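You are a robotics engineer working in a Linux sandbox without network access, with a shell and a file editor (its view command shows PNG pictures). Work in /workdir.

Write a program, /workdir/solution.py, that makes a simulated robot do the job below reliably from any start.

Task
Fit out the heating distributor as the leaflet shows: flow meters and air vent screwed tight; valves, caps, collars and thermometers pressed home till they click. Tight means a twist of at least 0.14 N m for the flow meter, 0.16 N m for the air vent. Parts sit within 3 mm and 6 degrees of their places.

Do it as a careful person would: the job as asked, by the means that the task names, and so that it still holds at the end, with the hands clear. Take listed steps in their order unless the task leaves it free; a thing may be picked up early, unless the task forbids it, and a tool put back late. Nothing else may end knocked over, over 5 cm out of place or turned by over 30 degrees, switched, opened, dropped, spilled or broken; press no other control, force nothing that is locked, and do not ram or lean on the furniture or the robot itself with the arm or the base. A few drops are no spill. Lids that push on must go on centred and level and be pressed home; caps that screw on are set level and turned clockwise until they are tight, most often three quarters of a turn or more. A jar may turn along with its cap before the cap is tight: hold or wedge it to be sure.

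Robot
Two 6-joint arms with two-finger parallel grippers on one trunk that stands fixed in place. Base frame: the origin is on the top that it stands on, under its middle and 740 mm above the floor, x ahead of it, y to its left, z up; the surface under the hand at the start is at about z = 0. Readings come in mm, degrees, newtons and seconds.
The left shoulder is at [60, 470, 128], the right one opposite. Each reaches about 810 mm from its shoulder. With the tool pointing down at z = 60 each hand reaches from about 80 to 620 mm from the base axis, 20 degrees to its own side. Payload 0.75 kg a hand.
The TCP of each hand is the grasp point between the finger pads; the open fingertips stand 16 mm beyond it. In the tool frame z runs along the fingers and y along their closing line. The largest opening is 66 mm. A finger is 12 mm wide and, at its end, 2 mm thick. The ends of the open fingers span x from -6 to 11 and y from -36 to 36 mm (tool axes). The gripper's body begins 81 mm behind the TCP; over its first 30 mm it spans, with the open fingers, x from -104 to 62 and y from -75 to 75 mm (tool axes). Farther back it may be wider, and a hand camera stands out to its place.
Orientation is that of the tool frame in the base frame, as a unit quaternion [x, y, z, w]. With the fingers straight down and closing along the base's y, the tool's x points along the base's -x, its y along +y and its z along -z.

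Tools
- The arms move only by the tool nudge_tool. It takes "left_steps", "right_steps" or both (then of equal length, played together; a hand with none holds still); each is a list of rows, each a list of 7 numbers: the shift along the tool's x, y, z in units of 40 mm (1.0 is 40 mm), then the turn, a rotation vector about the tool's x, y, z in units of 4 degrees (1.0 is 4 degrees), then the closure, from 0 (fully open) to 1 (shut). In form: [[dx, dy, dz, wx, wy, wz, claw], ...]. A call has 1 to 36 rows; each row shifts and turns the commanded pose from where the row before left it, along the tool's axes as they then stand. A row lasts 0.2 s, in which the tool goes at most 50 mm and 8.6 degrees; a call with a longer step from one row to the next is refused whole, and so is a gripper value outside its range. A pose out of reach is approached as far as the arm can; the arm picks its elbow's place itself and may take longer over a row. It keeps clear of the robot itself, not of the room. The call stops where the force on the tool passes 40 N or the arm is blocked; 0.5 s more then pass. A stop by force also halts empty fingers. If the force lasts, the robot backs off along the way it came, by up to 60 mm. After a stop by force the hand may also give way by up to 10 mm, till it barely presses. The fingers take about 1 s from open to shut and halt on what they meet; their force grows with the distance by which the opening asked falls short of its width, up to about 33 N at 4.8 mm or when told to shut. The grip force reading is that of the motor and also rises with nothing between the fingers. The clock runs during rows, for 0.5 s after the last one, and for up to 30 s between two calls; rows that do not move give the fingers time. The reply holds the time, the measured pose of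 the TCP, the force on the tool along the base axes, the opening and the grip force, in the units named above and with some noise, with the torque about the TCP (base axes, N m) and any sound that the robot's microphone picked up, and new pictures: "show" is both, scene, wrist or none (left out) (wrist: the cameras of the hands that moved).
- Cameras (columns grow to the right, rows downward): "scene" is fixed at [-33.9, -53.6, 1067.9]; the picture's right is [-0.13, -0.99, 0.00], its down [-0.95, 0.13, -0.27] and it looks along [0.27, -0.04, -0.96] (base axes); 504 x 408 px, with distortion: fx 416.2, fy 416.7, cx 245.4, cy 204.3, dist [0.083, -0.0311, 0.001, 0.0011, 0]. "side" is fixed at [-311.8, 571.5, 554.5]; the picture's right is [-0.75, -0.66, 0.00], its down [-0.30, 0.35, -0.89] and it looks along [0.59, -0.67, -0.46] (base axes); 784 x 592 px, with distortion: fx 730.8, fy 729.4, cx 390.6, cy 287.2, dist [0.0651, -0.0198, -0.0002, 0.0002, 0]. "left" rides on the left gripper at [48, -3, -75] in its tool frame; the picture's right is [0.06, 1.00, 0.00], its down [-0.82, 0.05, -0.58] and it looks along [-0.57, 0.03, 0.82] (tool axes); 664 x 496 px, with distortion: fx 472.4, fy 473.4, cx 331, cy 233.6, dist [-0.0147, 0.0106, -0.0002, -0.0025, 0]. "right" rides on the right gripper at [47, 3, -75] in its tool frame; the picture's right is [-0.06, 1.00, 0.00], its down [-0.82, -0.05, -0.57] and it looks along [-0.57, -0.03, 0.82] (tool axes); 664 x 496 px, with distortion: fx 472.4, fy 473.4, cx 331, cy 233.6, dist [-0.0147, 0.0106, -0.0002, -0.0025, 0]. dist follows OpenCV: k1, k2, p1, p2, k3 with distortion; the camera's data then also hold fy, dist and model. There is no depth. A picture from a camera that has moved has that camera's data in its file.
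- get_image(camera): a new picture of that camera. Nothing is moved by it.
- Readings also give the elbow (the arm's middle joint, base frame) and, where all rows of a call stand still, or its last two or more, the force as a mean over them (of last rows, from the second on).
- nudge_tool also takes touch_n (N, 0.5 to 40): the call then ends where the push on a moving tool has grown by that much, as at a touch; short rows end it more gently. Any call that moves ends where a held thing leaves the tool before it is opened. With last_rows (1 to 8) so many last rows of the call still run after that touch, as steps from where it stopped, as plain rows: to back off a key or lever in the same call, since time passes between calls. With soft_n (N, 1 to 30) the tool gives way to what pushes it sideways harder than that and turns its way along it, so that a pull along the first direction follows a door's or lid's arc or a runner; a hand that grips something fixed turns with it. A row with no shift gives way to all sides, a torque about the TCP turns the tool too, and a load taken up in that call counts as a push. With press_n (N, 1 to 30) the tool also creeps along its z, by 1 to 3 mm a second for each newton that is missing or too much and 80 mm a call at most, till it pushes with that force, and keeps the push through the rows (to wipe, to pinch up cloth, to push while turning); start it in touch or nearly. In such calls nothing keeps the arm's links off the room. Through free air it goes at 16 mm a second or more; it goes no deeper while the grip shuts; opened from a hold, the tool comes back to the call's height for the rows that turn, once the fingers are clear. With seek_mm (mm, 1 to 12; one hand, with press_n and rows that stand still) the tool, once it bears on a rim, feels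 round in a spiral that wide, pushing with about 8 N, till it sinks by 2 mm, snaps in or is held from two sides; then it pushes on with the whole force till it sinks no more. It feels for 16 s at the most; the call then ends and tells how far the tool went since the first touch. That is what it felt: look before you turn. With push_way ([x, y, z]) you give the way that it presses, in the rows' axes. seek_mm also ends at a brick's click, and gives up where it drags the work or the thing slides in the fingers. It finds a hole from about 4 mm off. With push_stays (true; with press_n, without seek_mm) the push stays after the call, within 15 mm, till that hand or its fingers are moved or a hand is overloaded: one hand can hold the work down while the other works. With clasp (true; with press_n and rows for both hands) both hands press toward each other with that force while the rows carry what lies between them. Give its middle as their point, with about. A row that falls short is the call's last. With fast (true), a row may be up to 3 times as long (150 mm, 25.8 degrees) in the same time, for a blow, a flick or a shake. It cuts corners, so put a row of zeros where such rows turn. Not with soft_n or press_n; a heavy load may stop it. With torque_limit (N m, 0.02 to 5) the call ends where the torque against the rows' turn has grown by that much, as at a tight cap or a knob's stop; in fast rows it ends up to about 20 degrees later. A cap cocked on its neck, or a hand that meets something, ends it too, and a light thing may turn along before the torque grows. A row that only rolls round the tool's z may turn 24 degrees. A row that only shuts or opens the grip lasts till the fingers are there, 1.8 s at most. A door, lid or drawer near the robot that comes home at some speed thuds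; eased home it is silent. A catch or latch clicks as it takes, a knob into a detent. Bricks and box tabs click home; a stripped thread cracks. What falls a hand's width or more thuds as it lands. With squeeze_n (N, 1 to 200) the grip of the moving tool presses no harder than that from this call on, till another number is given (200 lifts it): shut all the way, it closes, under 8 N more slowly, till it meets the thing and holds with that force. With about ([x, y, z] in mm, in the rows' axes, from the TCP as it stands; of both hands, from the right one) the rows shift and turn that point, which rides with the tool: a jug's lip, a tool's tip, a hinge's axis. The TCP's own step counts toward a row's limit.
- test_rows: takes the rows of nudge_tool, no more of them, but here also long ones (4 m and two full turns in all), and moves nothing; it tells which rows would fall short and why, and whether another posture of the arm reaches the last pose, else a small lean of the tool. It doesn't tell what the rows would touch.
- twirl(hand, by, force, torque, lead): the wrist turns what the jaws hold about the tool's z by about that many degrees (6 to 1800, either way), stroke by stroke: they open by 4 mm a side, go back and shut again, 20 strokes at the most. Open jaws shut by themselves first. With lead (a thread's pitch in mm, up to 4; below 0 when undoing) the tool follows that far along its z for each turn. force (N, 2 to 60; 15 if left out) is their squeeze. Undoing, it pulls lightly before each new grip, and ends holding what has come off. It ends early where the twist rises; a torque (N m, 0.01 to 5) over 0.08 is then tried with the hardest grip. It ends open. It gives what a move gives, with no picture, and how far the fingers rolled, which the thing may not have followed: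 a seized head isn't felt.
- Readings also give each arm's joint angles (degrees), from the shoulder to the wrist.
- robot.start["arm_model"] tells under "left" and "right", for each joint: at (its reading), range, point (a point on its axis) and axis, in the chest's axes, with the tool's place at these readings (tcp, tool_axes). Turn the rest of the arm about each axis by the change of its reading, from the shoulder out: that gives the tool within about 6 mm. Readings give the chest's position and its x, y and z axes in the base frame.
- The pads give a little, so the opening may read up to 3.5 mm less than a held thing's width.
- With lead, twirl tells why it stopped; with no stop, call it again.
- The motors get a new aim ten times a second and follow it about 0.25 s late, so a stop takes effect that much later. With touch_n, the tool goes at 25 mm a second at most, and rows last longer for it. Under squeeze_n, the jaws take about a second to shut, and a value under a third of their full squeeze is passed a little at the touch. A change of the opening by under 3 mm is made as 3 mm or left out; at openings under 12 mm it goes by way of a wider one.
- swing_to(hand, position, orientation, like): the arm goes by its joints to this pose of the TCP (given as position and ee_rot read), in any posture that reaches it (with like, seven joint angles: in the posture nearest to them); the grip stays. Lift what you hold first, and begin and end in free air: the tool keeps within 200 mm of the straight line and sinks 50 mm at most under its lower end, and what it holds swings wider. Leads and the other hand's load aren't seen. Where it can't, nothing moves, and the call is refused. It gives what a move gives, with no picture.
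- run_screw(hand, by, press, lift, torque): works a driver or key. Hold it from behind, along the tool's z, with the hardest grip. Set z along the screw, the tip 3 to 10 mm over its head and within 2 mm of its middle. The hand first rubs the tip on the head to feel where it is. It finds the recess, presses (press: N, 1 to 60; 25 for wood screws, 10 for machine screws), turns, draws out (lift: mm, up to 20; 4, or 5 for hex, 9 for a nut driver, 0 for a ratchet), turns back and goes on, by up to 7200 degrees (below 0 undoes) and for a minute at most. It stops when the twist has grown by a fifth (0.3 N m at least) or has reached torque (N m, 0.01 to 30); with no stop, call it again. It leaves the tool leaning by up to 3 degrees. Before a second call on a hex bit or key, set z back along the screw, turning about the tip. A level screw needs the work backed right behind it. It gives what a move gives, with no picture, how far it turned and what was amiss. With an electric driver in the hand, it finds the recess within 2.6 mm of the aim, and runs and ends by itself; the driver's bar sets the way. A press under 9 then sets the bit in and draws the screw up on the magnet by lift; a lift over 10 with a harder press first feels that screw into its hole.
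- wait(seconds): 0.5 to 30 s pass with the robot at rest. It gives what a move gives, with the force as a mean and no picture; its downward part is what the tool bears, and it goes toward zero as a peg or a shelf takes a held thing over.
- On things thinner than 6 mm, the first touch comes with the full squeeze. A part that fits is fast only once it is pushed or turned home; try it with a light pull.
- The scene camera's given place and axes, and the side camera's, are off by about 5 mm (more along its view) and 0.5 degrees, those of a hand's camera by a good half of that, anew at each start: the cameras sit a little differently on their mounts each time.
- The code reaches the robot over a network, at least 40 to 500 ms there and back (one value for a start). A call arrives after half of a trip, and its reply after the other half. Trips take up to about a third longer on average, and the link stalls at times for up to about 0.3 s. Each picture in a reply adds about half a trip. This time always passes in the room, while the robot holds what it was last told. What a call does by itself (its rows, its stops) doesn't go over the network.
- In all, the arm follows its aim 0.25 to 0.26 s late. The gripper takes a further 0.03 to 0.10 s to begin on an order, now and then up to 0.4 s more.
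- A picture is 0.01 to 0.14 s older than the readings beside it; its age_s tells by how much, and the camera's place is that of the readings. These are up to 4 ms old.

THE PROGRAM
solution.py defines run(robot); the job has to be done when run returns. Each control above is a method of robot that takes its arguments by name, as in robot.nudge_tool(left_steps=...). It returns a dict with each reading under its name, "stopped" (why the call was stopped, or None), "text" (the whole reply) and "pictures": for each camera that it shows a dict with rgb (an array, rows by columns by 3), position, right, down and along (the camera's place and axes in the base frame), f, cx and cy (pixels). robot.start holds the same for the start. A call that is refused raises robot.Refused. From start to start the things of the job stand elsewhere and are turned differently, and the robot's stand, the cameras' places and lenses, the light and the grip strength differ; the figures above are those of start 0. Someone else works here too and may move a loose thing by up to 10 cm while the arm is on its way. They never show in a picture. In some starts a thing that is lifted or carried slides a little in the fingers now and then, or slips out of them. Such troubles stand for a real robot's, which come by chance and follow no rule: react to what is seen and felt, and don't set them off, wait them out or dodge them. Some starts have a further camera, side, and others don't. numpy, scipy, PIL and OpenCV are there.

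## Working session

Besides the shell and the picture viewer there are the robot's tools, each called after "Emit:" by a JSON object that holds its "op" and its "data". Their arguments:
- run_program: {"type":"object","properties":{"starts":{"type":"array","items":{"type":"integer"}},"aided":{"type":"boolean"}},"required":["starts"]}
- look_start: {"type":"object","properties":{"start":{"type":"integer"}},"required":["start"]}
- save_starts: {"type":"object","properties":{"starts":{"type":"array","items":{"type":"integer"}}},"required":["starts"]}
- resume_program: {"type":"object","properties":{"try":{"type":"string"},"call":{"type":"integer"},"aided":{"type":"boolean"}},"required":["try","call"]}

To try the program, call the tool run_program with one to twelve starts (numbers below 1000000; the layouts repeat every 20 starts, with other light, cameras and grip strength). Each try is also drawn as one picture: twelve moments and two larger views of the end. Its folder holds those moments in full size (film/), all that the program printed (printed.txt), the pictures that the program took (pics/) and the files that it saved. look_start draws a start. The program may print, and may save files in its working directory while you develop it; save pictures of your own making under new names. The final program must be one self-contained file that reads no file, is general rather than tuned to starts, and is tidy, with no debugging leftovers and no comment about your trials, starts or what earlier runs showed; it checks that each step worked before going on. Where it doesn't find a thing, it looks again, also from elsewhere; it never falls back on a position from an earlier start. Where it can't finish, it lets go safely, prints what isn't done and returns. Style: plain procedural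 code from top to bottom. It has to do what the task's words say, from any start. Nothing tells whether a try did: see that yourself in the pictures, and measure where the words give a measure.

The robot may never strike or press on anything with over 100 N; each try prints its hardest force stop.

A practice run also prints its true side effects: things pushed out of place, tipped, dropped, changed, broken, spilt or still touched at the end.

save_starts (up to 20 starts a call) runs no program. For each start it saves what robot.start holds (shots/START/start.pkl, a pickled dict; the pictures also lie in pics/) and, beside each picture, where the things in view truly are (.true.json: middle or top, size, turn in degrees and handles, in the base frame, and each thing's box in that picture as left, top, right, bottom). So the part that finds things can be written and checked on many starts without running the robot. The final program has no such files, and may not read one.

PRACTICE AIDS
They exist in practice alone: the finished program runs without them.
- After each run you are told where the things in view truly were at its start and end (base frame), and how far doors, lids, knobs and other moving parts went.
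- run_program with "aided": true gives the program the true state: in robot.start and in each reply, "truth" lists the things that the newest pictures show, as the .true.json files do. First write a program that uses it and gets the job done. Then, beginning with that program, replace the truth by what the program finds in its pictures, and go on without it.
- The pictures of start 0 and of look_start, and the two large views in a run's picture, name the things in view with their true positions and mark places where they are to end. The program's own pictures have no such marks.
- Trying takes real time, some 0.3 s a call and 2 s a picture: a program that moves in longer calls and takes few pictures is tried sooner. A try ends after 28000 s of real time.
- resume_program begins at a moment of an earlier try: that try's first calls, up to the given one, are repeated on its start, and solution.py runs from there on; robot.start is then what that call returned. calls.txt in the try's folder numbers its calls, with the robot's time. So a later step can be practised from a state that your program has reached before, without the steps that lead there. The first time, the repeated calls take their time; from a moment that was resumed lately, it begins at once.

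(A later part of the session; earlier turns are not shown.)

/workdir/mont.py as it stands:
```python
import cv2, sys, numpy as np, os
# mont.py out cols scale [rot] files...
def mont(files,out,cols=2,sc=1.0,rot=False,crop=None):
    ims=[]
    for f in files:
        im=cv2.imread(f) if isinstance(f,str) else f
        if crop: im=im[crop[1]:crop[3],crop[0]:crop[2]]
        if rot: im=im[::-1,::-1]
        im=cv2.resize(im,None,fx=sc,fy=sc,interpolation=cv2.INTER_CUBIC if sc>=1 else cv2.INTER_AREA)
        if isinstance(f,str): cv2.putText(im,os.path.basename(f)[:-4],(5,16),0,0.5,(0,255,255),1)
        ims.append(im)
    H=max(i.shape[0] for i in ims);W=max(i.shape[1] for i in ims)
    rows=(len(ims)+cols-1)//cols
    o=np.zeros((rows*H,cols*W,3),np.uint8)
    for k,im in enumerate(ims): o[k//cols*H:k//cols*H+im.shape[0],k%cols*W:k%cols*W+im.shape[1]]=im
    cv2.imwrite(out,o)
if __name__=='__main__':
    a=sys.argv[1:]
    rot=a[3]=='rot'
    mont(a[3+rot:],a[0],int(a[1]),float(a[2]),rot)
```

```bash
cd /workdir && cat src/g_calib.py src/h_survey.py src/i_plan.py
```

```text
# ---------------------------------------------------------------- calibration

# What is to be expected of an arm's errors: joints, their give under load, the arm's base, the camera's mount.
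USUAL_ERRORS = np.r_[[3] * 6, 0.1, 0.2, 0.4, 0.4, [1.5] * 3, [3] * 3, [0.3] * 3]

# The looks at the distributor: how far along it, distance, turn and tilt of the hand, and the room to keep.
CALIBRATION_LOOKS = [(-40, 200, -70, -10, 30), (-30, 190, 40, 10, 25), (40, 190, 0, 25, 20), (-50, 170, 150, -50, 20),
                     (-50, 170, -110, -45, 20), (-60, 170, -60, 35, 20), (-30, 170, 80, -40, 20)]


def sight_fingers(view):
    """Where the open fingers are before the camera. They are darker than what lies behind them."""
    model = thing(shape("fingers", [], [], both_sides(FINGER_EDGES, view.gap)), tool(view.arm, view.q))
    eye, light = camera(view), blurred(view.light, 2.5)
    points, ways = outline(model, eye)
    across = normals(view, eye, points, ways)
    middles = apply(model.pose, both_sides(np.array([(3, 8, -8)]), view.gap))
    inward = project(view, eye, np.repeat(middles, len(points) // 2, axis=0)) - project(view, eye, points)
    across *= 3 * np.sign((across * inward).sum(1))[:, None]
    shifts = np.mgrid[-8:8.1:0.8, -6:6.1:0.8, -10:10.1:1.25].reshape(3, -1).T @ model.pose[:3, :3].T
    pixels = project(view, eye, points + shifts[:, None])
    contrast = np.tanh(3 * (sample(light, pixels - across) - sample(light, pixels + across))).mean(1)

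    def edges(eye, at):
        points, ways = outline(thing(model.shape, at), eye)
        return points, normals(view, eye, points, ways)

    best = pose(shifts[contrast.argmax()]) @ model.pose
    return snap(view, edges, best, best, spread_of(3, 0.2), 4)


def search_distributor(world, view):
    """The best fit of the distributor anywhere near where it is thought to be."""
    eye, fits = camera(view), []
    model = thing(world.distributor.shape, world.distributor.pose)
    changes = np.array([(x, y, z, 0, 0, yaw) for x, y, z, yaw in
                        product(range(-100, 101, 5), range(-130, 131, 5), (-16, 0, 16), range(-12, 13, 4))], float)
    points, weights = patches(Record(**{**vars(view), "gap": 1e3}), eye, model, [])
    hazy = Record(K=view.K, colours=[blurred(layer, 4) for layer in view.colours])
    scores = np.concatenate([colour_match(hazy, eye, displaced(points, model.pose[:3, 3], batch), weights)
                             for batch in np.array_split(changes, 20)])
    for _ in range(4):
        best = changes[scores.argmax()]
        scores[length(changes[:, :2] - best[:2]) < 25] = -np.inf
        fits.append(sight_distributor(world, view, moved(model.pose, best), spread_of((4, 4, 10), 3)))
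    return max(fits, key=lambda found: found.quality)


def sight_distributor(world, view, guess, spread):
    model = thing(world.distributor.shape, guess)
    hunt(view, model, [], spread, 9)
    return fit(view, model, [], model.pose, spread_of(20, 10), 4)


def find_distributor(robot, world, arm):
    """Look for the distributor from well above, and from other places if it does not show."""
    inward = -np.sign(arm.shoulder[1])
    for x, y, turn in ((0, 0, -20), (0, -60, 20), (0, 70, -20), (-60, 0, 0), (60, 0, -50)):
        point = world.distributor.pose[:3, 3] + (x, y * inward, 0)
        view = view_from(robot, world, arm, point, 270, turn * inward, 10, 50)
        found = search_distributor(world, view)
        if found.quality > 0.45:
            return view, found
    raise Setback("the distributor is not to be seen")


def keep_sighting(world, view, found, of_fingers=False):
    """Keep a pose as the camera saw it, with the weights that it deserves."""
    slack = np.diag([0.1] * 3 + [0.3] * 3 if of_fingers else [0.35] * 3 + [0.1] * 3) ** 2
    covariance = np.linalg.inv(found.information + 1e-6 * np.eye(6)) + slack
    world.sightings.append(Record(arm=view.arm, q=view.q, seen=inverse(camera(view)) @ found.pose, of_fingers=of_fingers,
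                                  weights=np.linalg.inv(np.linalg.cholesky(covariance))))


def calibrate(world):
    """Find the arms' errors and the distributor's place that agree best with all sightings."""
    def adopt(values):
        world.arms[0].errors, world.arms[1].errors, (x, y, z, yaw) = np.split(values, (19, 38))
        world.distributor.pose = pose((x, y, z), (0, 0, yaw))

    def misfit(values):
        adopt(values)
        rows = [values[:38] / np.tile(USUAL_ERRORS, 2), (values[38:] - (300, 0, MIDDLE, 0)) / (50, 80, 0.5, 8)]
        for sighting in world.sightings:
            hand = tool(sighting.arm, sighting.q)
            expected = hand if sighting.of_fingers else world.distributor.pose
            rows.append(sighting.weights @ difference(expected, hand @ mount(sighting.arm) @ sighting.seen))
        return np.concatenate(rows)

    at = world.distributor.pose
    start = np.r_[world.arms[0].errors, world.arms[1].errors, at[:3, 3], bearing(at[:3, 0])]
    answer = least_squares(misfit, start, loss="soft_l1", f_scale=2.5, x_scale="jac", ftol=1e-4)
    adopt(answer.x)
    return np.sqrt(np.mean(answer.fun ** 2))


def calibrate_arms(robot, world):
    """Show each hand camera the distributor and its own fingers from many postures."""
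    world.sightings = []
    for arm in world.arms:
        inward = -np.sign(arm.shoulder[1])
        open_to(arm, WIDEST)
        view, found = find_distributor(robot, world, arm)
        if not world.sightings:
            world.distributor.pose = found.pose
        for count, next_look in enumerate(CALIBRATION_LOOKS + [None], 1):
            fingers = sight_fingers(view)
            if fingers.quality > 0.62:
                keep_sighting(world, view, fingers, of_fingers=True)
            if found.quality > 0.45:
                keep_sighting(world, view, found)
                misfit = calibrate(world)
            if next_look:
                y, distance, turn, tilt, margin = next_look
                point = apply(world.distributor.pose, (0, y * inward, 0))
                view = view_from(robot, world, arm, point, distance, turn * inward, tilt, margin)
                found = sight_distributor(world, view, world.distributor.pose, spread_of(6 / count, 2 / count))
        if sum(sighting.arm is arm and not sighting.of_fingers for sighting in world.sightings) < 6 or misfit > 2:
            raise Setback("the looks at the distributor do not agree")


# ---------------------------------------------------------------- finding the parts

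def point_below(view, eye, pixel, height):
    ray = eye[:3, :3] @ np.linalg.solve(view.K, [*pixel, 1])
    return eye[:3, 3] + ray * (height - eye[2, 3]) / min(ray[2], -1e-6)


def paint(mask, view, eye, points, value, border=0):
    """Fill the outline of some points in a mask."""
    if ((points - eye[:3, 3]) @ eye[:3, 2]).min() > 5:
        hull = cv2.convexHull(project(view, eye, points).round().astype(np.int32))
        cv2.fillConvexPoly(mask, hull, value)
        cv2.polylines(mask, [hull], True, value, 2 * border + 1)


def rule_out(mask, view, eye, item):
    border = int(2.5 * view.K[0, 0] / length(item.pose[:3, 3] - eye[:3, 3])) + 1
    for rim in np.split(rim_points(item), len(item.shape.solids)):
        paint(mask, view, eye, rim, 0, border)


def open_ground(world, view, eye):
    """A mask of the pixels that show the table or a tray."""
    mask = np.zeros(view.light.shape, np.uint8)
    for x, y in product(range(60, 480, 70), range(-630, 630, 70)):
        paint(mask, view, eye, np.array(list(product((x, x + 70), (y, y + 70), (20,)))), 1)
    for side in (-1, 1):
        for y in np.arange(-156, 156, 39):
            corners = product((side * 20, side * 60), (y, y + 39), (-MIDDLE, 10))
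            paint(mask, view, eye, apply(world.distributor.pose, list(corners)), 0, 2)
    for finger in np.split(both_sides(FINGER_POINTS[FINGER_POINTS[:, 2] > -40], view.gap), 2):
        paint(mask, view, eye, apply(tool(view.arm, view.q), finger), 0, 4)
    return mask


def share_in_sight(view, eye, item, others):
    return in_sight(view, eye, rim_points(item), others).mean()


def neighbours(world, item):
    return [other for other in world.things if other is not item and length(other.pose[:3, 3] - item.pose[:3, 3]) < 90]


def resting_spread(item):
    """How far a resting thing may be from where it is thought to be."""
    return spread_of((2.5, 2.5, 1.5), 0.7 if abs(item.pose[2, 2]) > 0.99 else (4, 4, 8))


def guesses_at(world, view, eye, pixel, colour):
    """Things that may be what a spot of colour shows, each with how unusual it would be."""
    guesses, floor = [], floor_at(world, point_below(view, eye, pixel, 15))
    for kind, tilt, height, colours, rarity in (rest for rest in RESTS if colour in rest[3]):
        tinted = kind.solids[kind.solids[:, 5] == colour]
        anchor = (0, 0, np.average(tinted[:, 2:4].mean(1), weights=(tinted[:, 3] - tinted[:, 2]) * tinted[:, 4]))
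        tries = []
        for yaw in range(0, 360, 20) if tilt % 180 else (0,):
            at = leaning((0, 0, floor + height), yaw, tilt)
            at[:2, 3] = (point_below(view, eye, pixel, apply(at, anchor)[2]) - apply(at, anchor))[:2]
            tries.append(best_nudge(view, eye, thing(kind, at), [], NUDGES))
        tries.sort(key=lambda each: -each[0])
        other_way = [each for each in tries if each[1][:3, 2] @ tries[0][1][:3, 2] < 0.5]
        guesses += [(score - rarity, rarity, thing(kind, at)) for score, at in tries[:1] + other_way[:1]]
    guesses.sort(key=lambda guess: -guess[0])
    return [(rarity, item) for score, rarity, item in guesses[:5] if score > max(0.3, guesses[0][0] - 0.3)]


def overlap(item, other):
    return length(item.pose[:3, 3] - other.pose[:3, 3]) < 45 and min(
        thing_distance(a, apply(b.pose, [(0, 0, z) for z in b.shape.solids[:, 2:4].mean(1)])).min()
        for a, b in ((item, other), (other, item))) < -1


def merit(world, view, item, rarity):
    """How well a thing, once fitted, explains its part of a picture; zero if it does not."""
    others = [other for other in neighbours(world, item) if not overlap(item, other)]
    refit(view, item, others, resting_spread(item), 3)
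    item.share = share_in_sight(view, camera(view), item, others)
    worth = item.quality + 0.6 * item.colour - rarity - 0.2 * (1 - item.share)
    on_bench = item.pose[0, 3] < (480 if abs(item.pose[1, 3] - world.middle) < 230 else 442)
    return worth * (worth > 0.62 and item.quality > 0.27 and item.share > 0.25 and on_bench)


def survey(world, view):
    """Bring the list of loose things up to date with what a picture shows. A thing that was known stays
    unless its colours are gone, or another explains them clearly better."""
    eye = camera(view)
    mask = open_ground(world, view, eye)
    for item in list(world.things):
        others, item.merit = neighbours(world, item), np.inf
        if share_in_sight(view, eye, item, others) < 0.7:
            rule_out(mask, view, eye, item)
        elif best_nudge(view, eye, item, others, NUDGES / 3)[0] < 0.25:
            forget(world, item)
        else:
            trial = thing(item.shape, item.pose)
            item.merit = merit(world, view, trial, 0.05 if item.shape.name == "nest" else -0.05)
            item.pose = trial.pose if item.merit else item.pose
    scale = view.K[0, 0] / max(eye[2, 3] - 20, 100)
    for colour in (RED, BLUE, BRASS, BLACK):
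        spots = blurred(view.colours[colour] * mask, 3 * scale) * mask
        while spots.max() > 0.45:
            pixel = cv2.minMaxLoc(spots)[3]
            cv2.circle(spots, pixel, int(14 * scale), 0, -1)
            guesses = [(merit(world, view, item, rarity), item) for rarity, item in guesses_at(world, view, eye, pixel, colour)]
            best, item = max(guesses, key=lambda guess: guess[0], default=(0, None))
            if best and item.share < 0.55:
                rule_out(mask, view, eye, item)
            elif best:
                item.merit = best
                rivals = [other for other in world.things if overlap(item, other)]
                winner = max(rivals + [item], key=lambda each: getattr(each, "merit", 0))
                world.things = [other for other in world.things if not any(other is rival for rival in rivals)] + [winner]
                rule_out(mask, view, eye, winner)
            spots *= mask


def forget(world, item):
    """Take a thing off the list; its nest stays."""
    world.things = [other for other in world.things if other is not item]
    if item.shape.nest:
        world.things.append(thing(item.shape.nest, pose((*item.pose[:2, 3], TRAY_FLOOR + item.shape.nest.half))))


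def place_trays(world):
    """Tell where the trays are from the nests that were found."""
    nests = [item.pose[:2, 3] for item in world.things if item.shape.nest or item.shape.name == "nest"]
    for side, tray in world.trays.items():
        drawn = apply(tray, np.c_[TRAY_NESTS[side], np.zeros(len(TRAY_NESTS[side]))])

        def misses(changes):
            changes = np.insert(np.atleast_2d(changes), [2, 2, 2], 0, axis=1)
            gaps = length(displaced(drawn, tray[:3, 3], changes)[:, :, None, :2] - np.reshape(nests, (-1, 2)))
            return np.c_[gaps.min(2, initial=12), changes[:, [0, 1, 5]] / (25, 25, 5)]

        changes = np.array(list(product(range(-100, 101, 5), range(-100, 101, 5), range(-12, 13, 3))), float)
        x, y, yaw = least_squares(lambda change: misses(change)[0], changes[(misses(changes) ** 2).sum(1).argmin()]).x
        world.trays[side] = moved(tray, (x, y, 0, 0, 0, yaw))


def survey_spot(robot, world, arm, point, distance, turn=0):
    open_to(arm, WIDEST)
    survey(world, view_from(robot, world, arm, point, distance, turn))


def survey_tray(robot, world, arm):
    for x, y in ((30, -60), (30, 60), (-60, 60), (-60, -60)):
        survey_spot(robot, world, arm, apply(world.trays[arm.side], (x, y * np.sign(arm.shoulder[1]), 10)), 290)
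    place_trays(world)


def loose(world, kind):
    return [item for item in world.things if item.shape.bare is kind]


def search_for(robot, world, kind):
    """Look over the trays and the rest of the bench, again and from other sides, till such a part shows."""
    arms = sorted(world.arms, key=lambda arm: arm.side != kind.tray)
    spots = [(arms[0], x, y) for x, y in ((330, 255), (330, 375), (200, 110), (400, 110))]
    spots += [(arms[1], x, y) for x, y in ((200, 110), (400, 110), (330, 300))] + [(arms[0], 190, 280), (arms[0], 320, 500)]
    for (distance, turn), (arm, x, y) in product(((300, 0), (220, 60), (220, -60)), spots):
        if loose(world, kind):
            return
        survey_spot(robot, world, arm, np.array([x, world.middle + y * np.sign(arm.shoulder[1]), 10]), distance, turn)
    if not loose(world, kind):
        raise Failure(f"no {kind.name} is to be found")


# ---------------------------------------------------------------- seats and grasps

PAD = np.array([4.0, 0, 9.0])        # the middle of the finger pads, in the tool frame
TIP = np.array([4.5, 0, 17])         # the middle between the fingertips
TIPS = FINGER_POINTS[FINGER_POINTS[:, 2] > -10]
STATIONS = {"flow meter": (37, 46, 55), "valve insert": (7,)}       # other heights at which a lying part can be lifted


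def seat(kind, x, y, mouth, rest, home, twist=None, shoulder=None, straddle=10):
    """A part's place on the distributor. Its foot enters at the height mouth, is let go at rest and ends at home.
    It is screwed tight with a twist, or else pressed on its shoulder with the fingertips straddle apart."""
    return Record(shape=kind, x=x, y=y, mouth=mouth, rest=rest, home=home, twist=twist, shoulder=shoulder,
                  straddle=straddle, foot=None, done=False, turned=0, clicks=0)


def leaflet():
    """The seats, step by step as the leaflet numbers them."""
    return [[seat(FLOW_METER, FLOW_BAR, y, 84, 79.5, 74, twist=0.14) for y in CIRCUITS],
            [seat(AIR_VENT, FLOW_BAR, VENT_END, 84, 78.5, 74.5, twist=0.16)],
            [seat(COLLAR, FLOW_BAR, y, 136, 92, 90, shoulder=12, straddle=22) for y in CIRCUITS],
            [seat(VALVE, RETURN_BAR, y, 90, 74, 72, shoulder=28) for y in CIRCUITS],
            [seat(CAP, RETURN_BAR, y, 106, 87, 85.5, shoulder=27) for y in CIRCUITS],
            [seat(RED_THERMOMETER, FLOW_BAR, WELL_END, 94, 79, 74.5, shoulder=33)],
            [seat(BLUE_THERMOMETER, RETURN_BAR, WELL_END, 94, 79, 74.5, shoulder=33)]]


def over(world, place, height):
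    return apply(world.distributor.pose, (place.x, place.y, height - MIDDLE))


def seated(world, place, foot, spin=0):
    """The pose of a part over its seat, with its foot at that height."""
    return world.distributor.pose @ pose((place.x, place.y, foot + place.shape.half - MIDDLE), (0, 0, spin))


def assembly(world, without=None):
    """The distributor's shape with the parts that are in their seats."""
    body = DISTRIBUTOR
    for place in sum(world.steps, []):
        if place.foot is not None and place is not without:
            body = joined(body, place.shape, (place.x, place.y, place.foot + place.shape.half - MIDDLE))
    return body


def note_foot(world, place, foot):
    place.foot = foot
    world.distributor.shape = assembly(world)


def grasp(kind, lean, station=None):
    """The hand in a part's frame, leaning by that much from the part's axis; on its grip, or at a station along it."""
    hand = hand_pose((0, 0, 0), 0, lean) @ pose(-PAD)
    if abs(lean) > 70:
        return raised(hand, kind.grip.mean() if station is None else station - kind.half)
    return raised(hand, kind.grip[0] + 1 - apply(hand, TIPS)[:, 2].min())


def stands(item):
    return abs(item.pose[2, 2]) > 0.97


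def gripping(world, item, grip):
    """The hand that takes a resting thing with a grip, and the thing's pose in that hand."""
    middle, axis = item.pose[:3, 3], item.pose[:3, 2]
    frame = leaning(middle, 0, 180 * (axis[2] < 0)) if stands(item) else leaning(middle, bearing(axis), angle_between(axis, UP))
    frame = frame @ pose(turn=(0, 0, grip.spin))
    hand = frame @ grasp(item.shape.bare, grip.lean, grip.station)
    lowest = apply(hand, both_sides(TIPS, grip.gap))[:, 2].min()
    hand = raised(hand, max(grip.lift, floor_at(world, middle) + 1.3 - lowest))
    return hand, inverse(hand) @ frame


def cheapest(offers, room, enough=4.0):
    """Of offers (cost first), the one that is cheapest once a lack of room is counted in; or None."""
    best = None
    for offer in sorted((offer for offer in offers if np.isfinite(offer[0])), key=lambda offer: offer[0]):
        if best and offer[0] >= best[0]:
            break
        spare = room(*offer[1:])
        cost = offer[0] + 4 * (1 - min(spare, enough) / enough) ** 2
        if spare > 0 and (best is None or cost < best[0]):
            best = (cost, *offer[1:])
    return best


def room_to_grip(world, hand, gap, item=None):
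    """The room to spare beside the open fingers on their way in; the fingertips may come close to the floor."""
    room = np.inf
    for back in (0, 12, 30):
        if room > 0:
            room = min(room, clearance(world, along(hand, -back), gap, spared=[item], floor=-4) + back / 10 + world.leeway)
    return room


def plan_taking(world, arm, item, lean, spins=None, station=None, lift=0):
    """How best to take a thing with this lean: (cost, grip) or None."""
    kind, offers = item.shape.bare, []
    width = kind.width if station is None else 2 * kind.solids[kind.solids[:, 2] < station - kind.half][-1, 4]
    for spin in spins or (range(0, 360, 15) if stands(item) else [half + roll for half in (0, 180) for roll in range(-24, 25, 12)]):
        grip = Record(lean=lean, spin=spin, station=station, lift=lift, width=width, gap=width + 14)
        hand, in_hand = gripping(world, item, grip)
        shallow = length((inverse(in_hand) - grasp(kind, lean, station))[:3, 3])
        if hand[2, 2] < -0.55 and shallow < 5:
            cost = strain(arm, hand) + (shallow / 3) ** 2 + (0 if stands(item) else abs((spin + 90) % 180 - 90) / 8)
            cost += sum(5 * np.exp(-(length(difference(hand, failed)) / 30) ** 2) for failed in world.failed_grips)
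            offers += [(cost + tight, Record(**{**vars(grip), "gap": width + spare})) for spare, tight in ((14, 0), (7, 1), (4, 3))]
    return cheapest(offers, lambda grip: room_to_grip(world, gripping(world, item, grip)[0], grip.gap, item))


def plan_setting(world, arm, place, in_hand, wanted=None):
    """The turn at which a part, held as in_hand, is best set into its seat: (cost, spin) or None."""
    held = thing(place.shape, in_hand)

    def hand(foot, spin):
        return seated(world, place, foot, spin) @ inverse(in_hand)

    def room(spin):
        spare = clearance(world, hand(place.rest, spin), place.shape.width + 9)
        return spare if spare < 0 else min(spare, clearance(world, hand(place.mouth + 12, spin), place.shape.width, held) - 2)

    return cheapest([(strain(arm, hand(place.mouth + 12, spin)) + 0.1 * strain(arm, hand(place.rest, spin))
                      + (0 if wanted in (None, spin) else 2), spin) for spin in range(0, 360, 10)], room)


def plan_move(world, item, places):
    """How best to bring a loose part to one of some seats in one go, or None."""
    best = None
    for lean, arm in product(sorted(range(-65, 66, 5), key=abs), world.arms):
        slant = (lean / 35) ** 2
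        taking = (best is None or slant < best.cost) and plan_taking(world, arm, item, lean)
        for place in places if taking and (best is None or slant + taking[0] < best.cost) else ():
            setting = plan_setting(world, arm, place, inverse(grasp(place.shape, lean)))
            if setting and item.shape.nest is STEM_NEST:        # a dial keeps facing the robot
                skew = bearing(world.trays[place.shape.tray][:3, 0])
                taking = plan_taking(world, arm, item, lean, [setting[1] + skew]) or taking
            if setting and (best is None or slant + taking[0] + setting[0] < best.cost):
                best = Record(cost=slant + taking[0] + setting[0], item=item, arm=arm, grip=taking[1], place=place,
                              spin=setting[1])
    return best


def plan_pickup(world, item):
    """How best to take a thing only to put it down elsewhere or another way round, or None."""
    ways = [(((abs(lean) - 90) / 35) ** 2, lean, None, 0) for lean in range(-135, 136, 15)]
    ways += [(cost + 2 * (lift > 0), lean, station, lift) for lean, lift in product((90, -90, 105, -105, 75, -75), (0, 4.5))
             for cost, station in [(0, None)] + [(2, station) for station in STATIONS.get(item.shape.name, ())]]
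    best = None
    for (cost, lean, station, lift), arm in product(sorted(ways, key=lambda way: way[0]), world.arms):
        taking = (best is None or cost < best.cost) and plan_taking(world, arm, item, lean, None, station, lift)
        if taking and (best is None or cost + taking[0] < best.cost):
            best = Record(cost=cost + taking[0], item=item, arm=arm, grip=taking[1], place=None)
    return best


def plan_laying(world, arm):
    """The pose on or before a tray at which the held part is best put down, so that it is easy to take again; or None."""
    kind, offers = arm.held.shape, []
    rests = [rest for rest in RESTS if rest[0] is kind]
    rests = [rest for rest in rests if rest[1] == 0] + [rest for rest in rests if 0 < rest[1] < 120][:1]
    for (_, tilt, height, *_), turn, spin in product(rests, range(-150, 181, 30), (0, 180)):
        at = leaning((0, 0, 0), turn, tilt) @ pose(turn=(0, 0, spin))
        if (at @ inverse(arm.held.pose))[2, 2] > -0.55:
            continue
        for x, y in product([-170, *range(-90, 91, 15)], range(-105, 106, 15)):
            middle = apply(world.trays[arm.side], (x, y, height))
            middle[2] += floor_at(world, middle)
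            at = leaning(middle, bearing(arm.shoulder - middle) + turn, tilt)
            again = at @ pose(turn=(0, 0, 180)) @ grasp(kind, 0 if tilt == 0 else -45 if abs(turn) < 70 else -90)
            at = at @ pose(turn=(0, 0, spin))
            hand = at @ inverse(arm.held.pose)
            cost = strain(arm, hand) + min(strain(arm, again), 5) + (tilt > 0) * (1 + min((turn / 60) ** 2, 5)) + 2 * (x < -90)
            offers.append((cost + 0.3 * RANDOM.random(), at, hand, again))

    def room(at, *hands):
        spare = distance_to_room(world, rim_points(thing(kind, at), 5), floor=-20).min() - 4
        for hand in hands:
            spare = spare if spare < 0 else min(spare, room_to_grip(world, hand, kind.width + 14))
        return spare

    best = cheapest(offers, room, 8)
```

```bash
cd /workdir && cat src/j_hands.py src/k_fasten.py src/m_job.py
```

```text
# ---------------------------------------------------------------- taking and setting

HOVER = 25          # how far over its seat's mouth a part is held for the last look


def sight_held(view, others=()):
    """Measure how the part lies in the fingers. The answer is the part as it stands in the room."""
    arm = view.arm
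    hand = tool(arm, view.q)
    item = thing(arm.held.shape, hand @ arm.held.pose)
    if not refit(view, item, list(others), spread_of((4, 0.4, 4), (1, 8, 1), hand), 14):
        raise Setback("the part does not lie in the fingers as it should")
    arm.held.pose = inverse(hand) @ item.pose
    return item


def track_distributor(world, view, others):
    """Follow the distributor, which may have slid on the bench."""
    for slack in (1, 3):
        model = thing(world.distributor.shape, world.distributor.pose)
        refit(view, model, others, spread_of((2.5 * slack, 2.5 * slack, 0.2), (0.03, 0.03, 0.8 * slack)), 3)
        if model.quality > 0.35:
            world.distributor.pose = pose((*model.pose[:2, 3], MIDDLE), (0, 0, bearing(model.pose[:3, 0])))
            return model
    raise Setback("the distributor is not where it was")


def holds(arm):
    return arm.held is not None and arm.claw == 1 and arm.held.width - 5 < arm.gap < arm.held.shape.width + 2


def take(robot, world, plan):
    """Look at a loose part from close by, close the fingers on it and lift it."""
    arm, item, grip, kind = plan.arm, plan.item, plan.grip, plan.item.shape.bare
    open_to(arm, WIDEST)
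    hand = gripping(world, item, grip)[0]
    world.failed_grips.append(hand)
    view = arrive(robot, world, arm, along(hand, -55), hand)
    if not refit(view, item, neighbours(world, item), resting_spread(item), 10):
        raise Setback(f"the {kind.name} is not where it was")
    hand, in_hand = gripping(world, item, grip)
    if room_to_grip(world, hand, grip.gap, item) < -1.5:
        raise Setback(f"no room for the fingers beside the {kind.name}")
    open_to(arm, grip.gap)
    glide(robot, arm, along(hand, -20))
    glide(robot, arm, hand, 5)
    arm.held = thing(kind, inverse(tool(arm)) @ hand @ in_hand)
    arm.held.pose[1, 3], arm.held.width, arm.held.by_grip = 0, grip.width, grip.station is None
    forget(world, item)
    set_gap(robot, arm, 0, squeeze_n=200 if arm.held.by_grip else 12)
    if holds(arm):
        glide(robot, arm, raised(tool(arm), 32))
    if not holds(arm):
        raise Setback(f"the fingers did not get the {kind.name}")
    world.failed_grips, world.leeway = [], 0


def let_go(robot, world, arm):
    """Open the fingers a little, without strain in the arm, and draw them back."""
    relax(robot, arm)
    set_gap(robot, arm, arm.held.shape.width + 9, squeeze_n=200)
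    arm.held = None
    hand = tool(arm)
    glide(robot, arm, raised(along(hand, -15), 20), 6)


def lay_down(robot, world, arm):
    """Put the held part on a free spot of the tray."""
    at = plan_laying(world, arm)
    if at is None:
        raise Setback("no room to put the part down")
    hand = at @ inverse(arm.held.pose)
    part = sight_held(arrive(robot, world, arm, raised(hand, 40), hand))
    hand = at @ inverse(arm.held.pose)
    fingertips = apply(hand, both_sides(TIPS, arm.gap))[:, 2].min()
    glide(robot, arm, raised(hand, max(0.5, floor_at(world, at[:3, 3]) + 1 - fingertips)), 5, free=False)
    world.things.append(thing(part.shape, at))
    let_go(robot, world, arm)


def foot_of(world, arm, place):
    """Where the held part's foot is: sideways from its seat's axis, and its height."""
    part = inverse(world.distributor.pose) @ tool(arm) @ arm.held.pose
    return apply(part, (0, 0, -place.shape.half)) - (place.x, place.y, -MIDDLE)


def line_up(robot, world, arm, place, spin):
    """Hold the part over its seat and measure both, till they agree with the plan. The answer is the spin."""
    for _ in range(4):
        setting = plan_setting(world, arm, place, arm.held.pose, spin)
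        if setting is None:
            lay_down(robot, world, arm)
            raise Setback("the part could not be set as it was held")
        spin = setting[1]
        planned = seated(world, place, place.mouth + HOVER, spin) @ inverse(arm.held.pose)
        view = arrive(robot, world, arm, planned, raised(planned, -HOVER))
        track_distributor(world, view, [sight_held(view)])
        change = difference(planned, seated(world, place, place.mouth + HOVER, spin) @ inverse(arm.held.pose))
        if length(change[:3]) < 5 and length(change[3:]) < 4:
            return spin
    raise Setback("the part does not keep still in the fingers")


def lower(robot, world, arm, place, spin, aside):
    """Lower the part into its seat by stages, so that it bears only lightly on what stops it. True if it went in."""
    def line(start, end, pace):
        start, end = (pose((*aside, 0)) @ seated(world, place, foot, spin) @ inverse(arm.held.pose) for foot in (start, end))
        return straight_line(arm, start, end, pace)

    unhindered(follow(robot, arm, line(place.mouth + HOVER - 4, place.mouth + 3, 4)))
    goal = foot = foot_of(world, arm, place)[2]
    while goal > place.rest - 1.5 and foot < goal + 3:
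        goal = max(min(foot, place.mouth + 2) - 7, place.rest - 1.5)
        unhindered(follow(robot, arm, line(foot, goal, 1.5), free=False))
        foot = foot_of(world, arm, place)[2]
    return foot < place.rest + min(2.5, (place.mouth - place.rest) / 2)


def clicks(world):
    return sum(arm.clicks for arm in world.arms)


def set_in(robot, world, arm, place, spin):
    for aside in ((0, 0), (0, 0), (1, 0), (-0.5, 0.9), (-0.5, -0.9), (-1.6, 0), (0.8, 1.4), (0.8, -1.4)):
        spin = line_up(robot, world, arm, place, spin)
        place.turned, place.clicks = 0, clicks(world)
        if lower(robot, world, arm, place, spin, aside):
            note_foot(world, place, place.rest)
            let_go(robot, world, arm)
            return
        relax(robot, arm)
        glide(robot, arm, raised(tool(arm), place.mouth + 12 - foot_of(world, arm, place)[2]), 5)
    lay_down(robot, world, arm)
    raise Setback("the part did not go into its seat")


# ---------------------------------------------------------------- screwing and pressing

STROKE_PACE = 15        # degrees a row
THREAD = 1080           # degrees from a part's first thread to its last
TIGHT_MARGIN = 0.17     # N m beyond the twist that is asked for: the wrist's own friction shows in the reading


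def check_seat(world, view, place):
    """Make sure in a picture that a part stands in its seat."""
    track_distributor(world, view, [])
    part = thing(place.shape, seated(world, place, place.foot))
    rest = [thing(assembly(world, without=place), world.distributor.pose)]
    there = refit(view, part, rest, spread_of((1, 1, 1.5), 2))
    off = difference(seated(world, place, place.foot), part.pose)
    if not there or length(off[:2]) > 3 or length(off[3:5]) > 7:
        place.done = False
        note_foot(world, place, None)
        if there:
            world.things.append(part)
        raise Setback(f"the {place.shape.name} is not in its seat")
    return part


def come_down(robot, world, arm, place, hand, gap):
    """Look at a seated part from above, then lower the fingers to just over the pose that hand() gives.
    The shoulder does nearly all of it, so that no other joint has to turn round against its friction."""
    open_to(arm, WIDEST)
    above = tool(arm, dipped(arm, readings_for(arm, hand()), -45))
    check_seat(world, arrive(robot, world, arm, above, hand()), place)
    q = readings_for(arm, hand())
    open_to(arm, gap)
    unhindered(follow(robot, arm, joint_line(arm, arm.q, dipped(arm, q, -25), 6)))
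    unhindered(follow(robot, arm, joint_line(arm, arm.q, dipped(arm, q, -6), 6)))
    return q


def tip_height(arm):
    return apply(tool(arm), TIP)[2]


def grip_height(place):
    """The height at which the fingertips hold a part's grip from its first turn to its last."""
    return place.home + place.shape.half + place.shape.grip[0] + 5.5


def keep_height(robot, arm, height):
    """Bring the fingertips near a height, from above."""
    if tip_height(arm) < height - 2.5:
        dip(robot, arm, tip_height(arm) - height - 4, 3)
    if tip_height(arm) > height + 1.5:
        dip(robot, arm, tip_height(arm) - height, 3)


def screwing_hand(world, arm, place, roll):
    """The upright hand round a part's grip, with its last joint at that angle."""
    q = readings_for(arm, hand_pose(over(world, place, grip_height(place) + TIP[2]), 0))
    return tool(arm, np.r_[q[:5], np.radians(roll)])


def free_rolls(world, arm, place, gap):
    """The longest sweep of the last joint in which the open fingers stay clear of the neighbours."""
    best, first = (0, 0), None
    for roll in range(-150, 151, 10):
        if clearance(world, raised(screwing_hand(world, arm, place, roll), -1), gap) > 1:
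            first = roll if first is None else first
            best = max(best, (first, roll), key=lambda sweep: sweep[1] - sweep[0])
        else:
            first = None
    return best


def roll_by(robot, arm, angle, pace, **options):
    rows = int(np.ceil(abs(angle) / pace))
    arm.aim = arm.aim + np.eye(6)[5] * np.radians(angle)
    return send(robot, arm, [(0, 0, 0, 0, 0, angle / rows)] * rows + [(0,) * 6], **options)


def is_tight(robot, arm, place):
    """Turn on slowly and tell whether the twist rises to what is needed."""
    for _ in range(7):
        unhindered(roll_by(robot, arm, 2.5, 1.3))
        if arm.twist > place.twist + TIGHT_MARGIN:
            return True
    return False


def stroke(robot, arm, place, last):
    """Grip a part and turn it till the last joint is near that angle. True if it came tight."""
    set_gap(robot, arm, 0, squeeze_n=200)
    if abs(arm.gap + 1.4 - place.shape.width) > 1.5:
        raise Setback(f"the fingers did not get the {place.shape.name}")
    before = np.degrees(arm.q[5])
    stopped = roll_by(robot, arm, last - 18 - before, STROKE_PACE, torque_limit=0.15)["stopped"]
    tight = bool(stopped) and is_tight(robot, arm, place)
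    place.turned += np.degrees(arm.q[5]) - before
    return tight


def screw(robot, world, place):
    """Turn a part clockwise, stroke by stroke, till it is tight."""
    gap = place.shape.width + 8
    arm = min(world.arms, key=lambda arm: length(over(world, place, 100) - arm.shoulder))
    first, last = free_rolls(world, arm, place, gap)
    if last - first < 50:
        raise Setback("no room to turn the part")
    come_down(robot, world, arm, place, lambda: screwing_hand(world, arm, place, first), gap)
    for _ in range(int(2 * THREAD / (last - first - 18))):
        keep_height(robot, arm, grip_height(place))
        tight = stroke(robot, arm, place, last)
        note_foot(world, place, np.interp(place.turned, (0, THREAD), (place.rest, place.home)))
        set_gap(robot, arm, gap)
        if tight:
            break
        unhindered(roll_by(robot, arm, first - np.degrees(arm.q[5]), 23))
    dip(robot, arm, -55, 9)
    if not tight or place.turned < 0.7 * THREAD:
        raise Setback(f"the {place.shape.name} did not screw home")
    place.done = True
    note_foot(world, place, place.home)


def fingertip(tilt):
    """The point between the fingertips that is lowest when the hand is tilted that way, in the tool frame."""
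    return TIP + (5.75 * np.sign(tilt), 0, 0)


def pressing_hand(world, place, foot, yaw, tilt):
    """The hand with its fingertips on the shoulder of a part whose foot is at that height."""
    return hand_pose(over(world, place, foot + place.shoulder), yaw, tilt) @ pose(-fingertip(tilt))


def push(robot, arm, q, tip, force, rows):
    """Command the joints so far beyond the readings q that the tip, held up there, presses straight down."""
    links = np.array(frames(arm, q))
    torques = force * leverage(links, apply(links[-1], tip))
    arm.sense = np.sign(torques) * (0, 1, 1, 0, 0, 0)
    return steer(robot, arm, list(np.linspace(arm.aim, q + lead(arm, q) + COMPLIANCE * torques, rows + 1)[1:]))


def press(robot, world, place):
    """Push a part down with the fingertips, harder and harder, till it clicks. The hand leans only in the
    arm's own plane, where the wrist is stiff."""
    def room(arm, yaw, tilt):
        hand = pressing_hand(world, place, place.foot + 1, yaw, tilt)
        return clearance(world, hand, place.straddle) + 2.5

    offers = []
    for arm in world.arms:
        outward = bearing(over(world, place, 0) - arm.shoulder)
        ways = [(outward + turn, 0) for turn in range(0, 360, 15)]
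        ways += [way for lean in (10, 17) for way in ((outward, lean), (outward + 180, -lean))]
        offers += [(strain(arm, pressing_hand(world, place, place.foot, *way)) + (way[1] / 30) ** 2 + 0.3 * RANDOM.random(), arm, *way)
                   for way in ways]
    best = cheapest(offers, room, 3)
    if best is None:
        raise Setback("no room to press the part")
    _, arm, yaw, tilt = best

    def left_to_go():
        return apply(tool(arm), fingertip(tilt))[2] - place.home - place.shoulder

    come_down(robot, world, arm, place, lambda: pressing_hand(world, place, place.foot, yaw, tilt), place.straddle)
    q = dipped(arm, arm.q, left_to_go())
    for force in range(5, 40, 4):
        stopped = push(robot, arm, q, fingertip(tilt), force, 3)["stopped"]
        if stopped or clicks(world) > place.clicks or left_to_go() < -8:
            break
    relax(robot, arm)
    dip(robot, arm, -50, 9)
    place.done = clicks(world) > place.clicks
    if not place.done:
        raise Setback(f"the {place.shape.name} did not click")
    note_foot(world, place, place.home)


# ---------------------------------------------------------------- the job

def choose(world, places):
    """What to take for one of these empty seats. Parts that lie come first, while there is most room on the
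    distributor. One that cannot go there at once is turned round, and a thing that is in its way is moved."""
    def best(plans):
        return min(filter(None, plans), key=lambda plan: plan.cost + (0 if plan.place else 6), default=None)

    items = loose(world, places[0].shape)
    for group in ([item for item in items if not stands(item)], [item for item in items if stands(item)]):
        plan = best(plan_move(world, item, places) for item in group)
        if plan is None or (plan.cost > 6 and not stands(plan.item)):
            plan = best([plan] + [plan_pickup(world, item) for item in group])
        if plan:
            return plan
    return best(plan_pickup(world, other) for item in items for other in neighbours(world, item)
                if other.shape.name != "nest" and not other.shape.nest and thing_distance(other, rim_points(item)).min() < 20)


def find_plan(robot, world, places):
    """Choose what to take, look at it and at what is round it, and choose again with that in mind."""
    looked = []
    for _ in range(5):
        search_for(robot, world, places[0].shape)
        for world.leeway in (0, 2, 4):
            plan = choose(world, places)
            if plan:
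                break
        else:
            break
        point = plan.item.pose[:3, 3]
        if any(length(point - spot) < 40 for spot in looked):
            return plan
        looked.append(point)
        survey_spot(robot, world, plan.arm, point, 200)
    raise Setback(f"no way to take the {places[0].shape.name}")


def advance(robot, world, step):
    """Do the next thing that a step of the leaflet needs."""
    unfastened = [place for place in step if place.foot is not None and not place.done]
    empty = [place for place in step if place.foot is None]
    holding = [arm for arm in world.arms if arm.held]
    if holding:
        arm = holding[0]
        settings = [(plan_setting(world, arm, place, arm.held.pose), place) for place in empty
                    if place.shape is arm.held.shape and arm.held.by_grip]
        settings = [(*setting, place) for setting, place in settings if setting]
        if settings:
            _, spin, place = min(settings, key=lambda setting: setting[0])
            set_in(robot, world, arm, place, spin)
        else:
            lay_down(robot, world, arm)
    elif unfastened:
        (screw if unfastened[0].twist else press)(robot, world, unfastened[0])
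    else:
        plan = find_plan(robot, world, empty)
        take(robot, world, plan)
        if plan.place:
            set_in(robot, world, plan.arm, plan.place, plan.spin)
        else:
            lay_down(robot, world, plan.arm)


def back_off(robot, world):
    """Bring a hand that is down among the things straight up, empty unless it has a proper hold."""
    for arm in world.arms:
        if not arm.parked:
            relax(robot, arm)
            if not holds(arm):
                arm.held = None
                set_gap(robot, arm, min(arm.gap + 9, WIDEST) if arm.claw == 1 else arm.gap)
            rise = min(70, 190 - tool(arm)[2, 3])
            if rise > 0:
                follow(robot, arm, straight_line(arm, tool(arm), raised(tool(arm), rise), 6))


def take_stock(robot, world, kind):
    """After a setback, see where the distributor and the loose parts now are."""
    back_off(robot, world)
    arm = min(world.arms, key=lambda arm: (arm.held is not None, arm.side != kind.tray))
    open_to(arm, WIDEST)
    view, found = find_distributor(robot, world, arm)
    world.distributor.pose = pose((*found.pose[:2, 3], MIDDLE), (0, 0, bearing(found.pose[:3, 0])))
    survey(world, view)
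    if arm.side == kind.tray:
        survey_tray(robot, world, arm)


def get_ready(robot, world):
    for attempt in range(3):
        try:
            for arm in world.arms:
                park(robot, world, arm)
            calibrate_arms(robot, world)
            world.middle = world.distributor.pose[1, 3]
            world.trays = {arm.side: pose((332, world.middle + 315 * np.sign(arm.shoulder[1]), 0)) for arm in world.arms}
            for arm in world.arms[::-1]:
                survey_tray(robot, world, arm)
            return
        except (Setback, robot.Refused) as trouble:
            print("Setback:", trouble)
            back_off(robot, world)
    raise Failure("the arms could not be calibrated")


def do_step(robot, world, step):
    """Work at a step of the leaflet till all its parts are home."""
    in_doubt = False
    setbacks = 0
    for _ in range(10 + 7 * len(step)):
        try:
            if in_doubt:
                take_stock(robot, world, step[0].shape)
                in_doubt = False
            if all(place.done for place in step):
                return
            advance(robot, world, step)
        except (Setback, robot.Refused) as trouble:
            print("Setback:", trouble)
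            in_doubt, setbacks = True, setbacks + 1
            if setbacks > 4:
                break
    raise Failure(f"the {step[0].shape.name} could not be fitted")


def withdraw(robot, world):
    """Put down what is still held and take the hands away."""
    back_off(robot, world)
    for arm in world.arms:
        try:
            if arm.held:
                lay_down(robot, world, arm)
            park(robot, world, arm)
        except (Setback, robot.Refused) as trouble:
            print("Setback:", trouble)


def make_world(robot):
    return Record(arms=[make_arm(robot, side) for side in ("left", "right")], sightings=[], things=[], trays={}, middle=0,
                  distributor=thing(DISTRIBUTOR, pose((305, 0, MIDDLE))), steps=leaflet(), failed_grips=[], leeway=0)


def run(robot):
    world = make_world(robot)
    try:
        get_ready(robot, world)
        for step in world.steps:
            do_step(robot, world, step)
    except Failure as failure:
        print("Stopped:", failure)
    withdraw(robot, world)
    left = [place.shape.name for place in sum(world.steps, []) if not place.done]
    print("Not done: " + ", ".join(left) if left else "The distributor is fitted out.")
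```

```bash
cd /workdir && cat t12.py lib.py tr.sh; ls runs | tail -20
```

```text
# offline planner test on the 20 layouts
from lib import *
NAMES={'flow meter':FLOW_METER,'air vent':AIR_VENT,'locking collar':COLLAR,'valve insert':VALVE,'valve cap':CAP,'red thermometer':RED_THERMOMETER,'blue thermometer':BLUE_THERMOMETER}
def true_world(i):
    start=pickle.load(open(f'shots/{i}/start.pkl','rb'));w=make_world(Record(start=start));T=truth(i)
    d=next(t for t in T if t['name'].startswith('heating'))
    w.distributor.pose=pose((*d['centre'][:2],MIDDLE),(0,0,d['yaw']+90))
    for side,nm,off in(('left','blue thermometer',(70,0)),('right','red thermometer',(70,78))):
        t=next((t for t in T if t['name']==nm),None)
        if t is None:
            t=next((t for t in T if t['name']=='air vent'),None) if side=='right' else None;off=(70,-78)
        w.trays[side]=pose((*t['centre'][:2],0),(0,0,t['yaw']+90))@pose((-off[0],-off[1],0)) if t else pose((332,d['centre'][1]+(315 if side=='left' else -315),0))
    w.middle=(w.trays['left'][1,3]+w.trays['right'][1,3])/2
    for t in T:
        if t['name'] in NAMES:
            k=NAMES[t['name']]
            if t['tilt']<10: k=next((r[0] for r in RESTS if r[0].bare is k and r[0].nest),k)
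            w.things.append(thing(k,leaning(t['centre'],t['yaw']+180,t['tilt'])))
    for side,n in(('left',VALVE_NEST),('right',METER_NEST)):
        for y in(0,78,-78):
            p=apply(w.trays[side],(0,y,TRAY_FLOOR+n.half))
            if not any(it.shape.nest and length(it.pose[:2,3]-p[:2])<8 for it in w.things): w.things.append(thing(n,pose(p)))
    return w
def shuffle(w,rng):
    for it in w.things:
        if not stands(it):
            p=it.pose[:3,3].copy();tilt=angle_between(it.pose[:3,2],UP)
            for k in range(200):
                it.pose=leaning(p+np.r_[rng.normal(size=2)*k/20,0],rng.uniform(0,360),tilt)
                pts=np.vstack([rim_points(it),apply(it.pose,[(7.5*np.cos(a),7.5*np.sin(a),z) for a in range(6) for z in np.arange(-it.shape.half,it.shape.half-6,4)])])
                if distance_to_room(w,pts,[it],-20).min()>(-2 if tilt==87 else -.3): break
if __name__=='__main__':
  for i in map(int,sys.argv[1:]):
    w=true_world(i%20);shuffle(w,np.random.default_rng(i));t0=time.time();out=[]
    for step in w.steps:
        while any(p.foot is None for p in step):
            empty=[p for p in step if p.foot is None];items=loose(w,step[0].shape)
            if not items: out.append('missing '+step[0].shape.name);break
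            plan=choose(w,empty)
            if plan is None: out.append(f'STUCK {step[0].shape.name} {[axis(it.pose).round() for it in items]}');break
            g=plan.grip;kind=plan.item.shape.bare;in_hand=gripping(w,plan.item,g)[1]
            forget(w,plan.item)
            if plan.place:
                note_foot(w,plan.place,plan.place.home)
                if not stands(plan.item) or plan.cost>4: out.append(f'{kind.name[:5]}{"" if stands(plan.item) else "/L"} {plan.cost:.1f} {plan.arm.side[0]} {g.lean}')
            else:
                plan.arm.held=thing(kind,in_hand);at=plan_laying(w,plan.arm);plan.arm.held=None
                out.append(f'RELAY {kind.name[:5]} {plan.cost:.1f} {g.lean} st {g.station} lift {g.lift} gap {g.gap-g.width:.0f} {"NOWHERE" if at is None else ""}')
                if at is None: break
                w.things.append(thing(kind,at))
                if sum('RELAY' in o for o in out)>6: break
    print(i,round(time.time()-t0),' | '.join(out),flush=True)
# dev: loads the production sources into this namespace
import glob,pickle,json,time,sys
for _f in sorted(glob.glob('/workdir/src/[a-y]_*.py')): exec(compile(open(_f).read(),_f,'exec'))
from mont import mont
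np.set_printoptions(suppress=True,linewidth=220,precision=2,formatter={'float':lambda x:f'{x:6.2f}'})
def bgr(pic):
    K=np.array([[pic["f"],0,pic["cx"]],[0,pic.get("fy",pic["f"]),pic["cy"]],[0,0,1]])
    return cv2.undistort(np.ascontiguousarray(pic['rgb'][:,:,::-1]),K,np.array(pic['dist'],float))
def view_bgr(v): return bgr(v.pic)
def draw(v,things,others=[],sc=1,im=None,col=(0,255,0)):
    if im is None: im=cv2.resize(view_bgr(v),None,fx=sc,fy=sc,interpolation=cv2.INTER_CUBIC)
    eye=camera(v)
    if things:
        for u in project(v,eye,np.vstack([visible_edges(v,eye,t,others+[o for o in things if o is not t])[0] for t in things])): cv2.circle(im,tuple((((u+.5)*sc-.5)*16).astype(int)),12,col,-1,cv2.LINE_AA,4)
    return im
def colour_bgr(v):
    return np.clip(100+np.moveaxis(v.colours,0,2)@(np.array([[100]*3,[0,220,255],[0,0,255],[255,0,0],[0,0,0],[255,255,255]])-100),0,255).astype(np.uint8)
def truth(i):
    T={}
    for f in glob.glob(f'/workdir/shots/{i%20}/pics/*.true.json'):
        for t in json.load(open(f))['things']: T[(t['name'],tuple(t['centre']))]=t
    return list(T.values())
def relink(world):
    kinds = [r[0] for r in RESTS] + [r[0].bare for r in RESTS] + [METER_NEST, VENT_NEST, VALVE_NEST, STEM_NEST]
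    def same(s):
        return min((k for k in kinds if k.name == s.name and (k.nest is None) == (s.nest is None)), key=lambda k: abs(k.half - s.half) + abs(k.solids[0, 4] - s.solids[0, 4]))
    for t in world.things + [a.held for a in world.arms if a.held]:
        t.shape = same(t.shape)
    fresh = leaflet()
    for new, old in zip(sum(fresh, []), sum(world.steps, [])):
        vars(new).update({k: v for k, v in vars(old).items() if k in ('foot', 'done', 'turned', 'clicks', 'pushes')})
    world.steps = fresh
    vars(world).setdefault('failed_grips', []); vars(world).setdefault('leeway', 0)
    world.distributor.shape = assembly(world)
    return world
def load(run):
    """shots of a run, and mk(call or shot) -> (world, view) as they were when the picture came"""
    run=glob.glob(f'/workdir/runs/{run}*')[0] if '/' not in run else run
    start,shots=pickle.load(open(run+'/log.pkl','rb'))
    files=sorted(glob.glob(run+'/pics/*.png'),key=lambda f:int(f.split('/')[-1].split('_')[0]))[-len(shots):]
    for s,f in zip(shots,files): s['file']=f
    def mk(s):
        if isinstance(s,int): s=min(shots,key=lambda x:abs(x['call']-s))
        world=relink(pickle.loads(s['world']));a=world.arms[s['side']=='right']
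        pic={**s['pic'],'rgb':cv2.imread(s['file'])[:,:,::-1]}
        v=make_view(a,pic);v.pic=pic;v.truth=s['truth'];v.call=s['call'];return world,v
    return shots,mk
KINDS={k.name:k for k in(FLOW_METER,AIR_VENT,COLLAR,VALVE,CAP,RED_THERMOMETER,BLUE_THERMOMETER)}
def crop(v,im,pt,sc,w=130,h=130):
    u=(project(v,camera(v),pt)*sc).astype(int);im=cv2.copyMakeBorder(im,*[int(300*sc)]*4,0);u+=int(300*sc)
    return im[u[1]-int(h*sc):u[1]+int(h*sc),u[0]-int(w*sc):u[0]+int(w*sc)]
def axis(T): return np.r_[T[:3,3],bearing(T[:3,2]),angle_between(T[:3,2],UP)]
#!/bin/sh
# tr.sh run [from-call [to-call]] : the trace without the chatter
f=$(ls -d /workdir/runs/$1*|head -1)/trace.txt
grep -v "sight_fingers\|sight_distributor\|calibrate misfit\|foot_of" $f | awk -v a=${2:-0} -v b=${3:-99999} '/^\[/{n=substr($1,2)+0} n>=a&&n<=b' | sed 's/  */ /g' | cut -c1-${W:-190}
005_start0
006_start0
007_start0
008_start0
009_start0
010_start0
011_start0
012_start0
013_start0
014_start0
015_start0
016_start0
017_start0
017_start1
018_start2
018_start3
018_start4
018_start5
018_start6
018_start7
```

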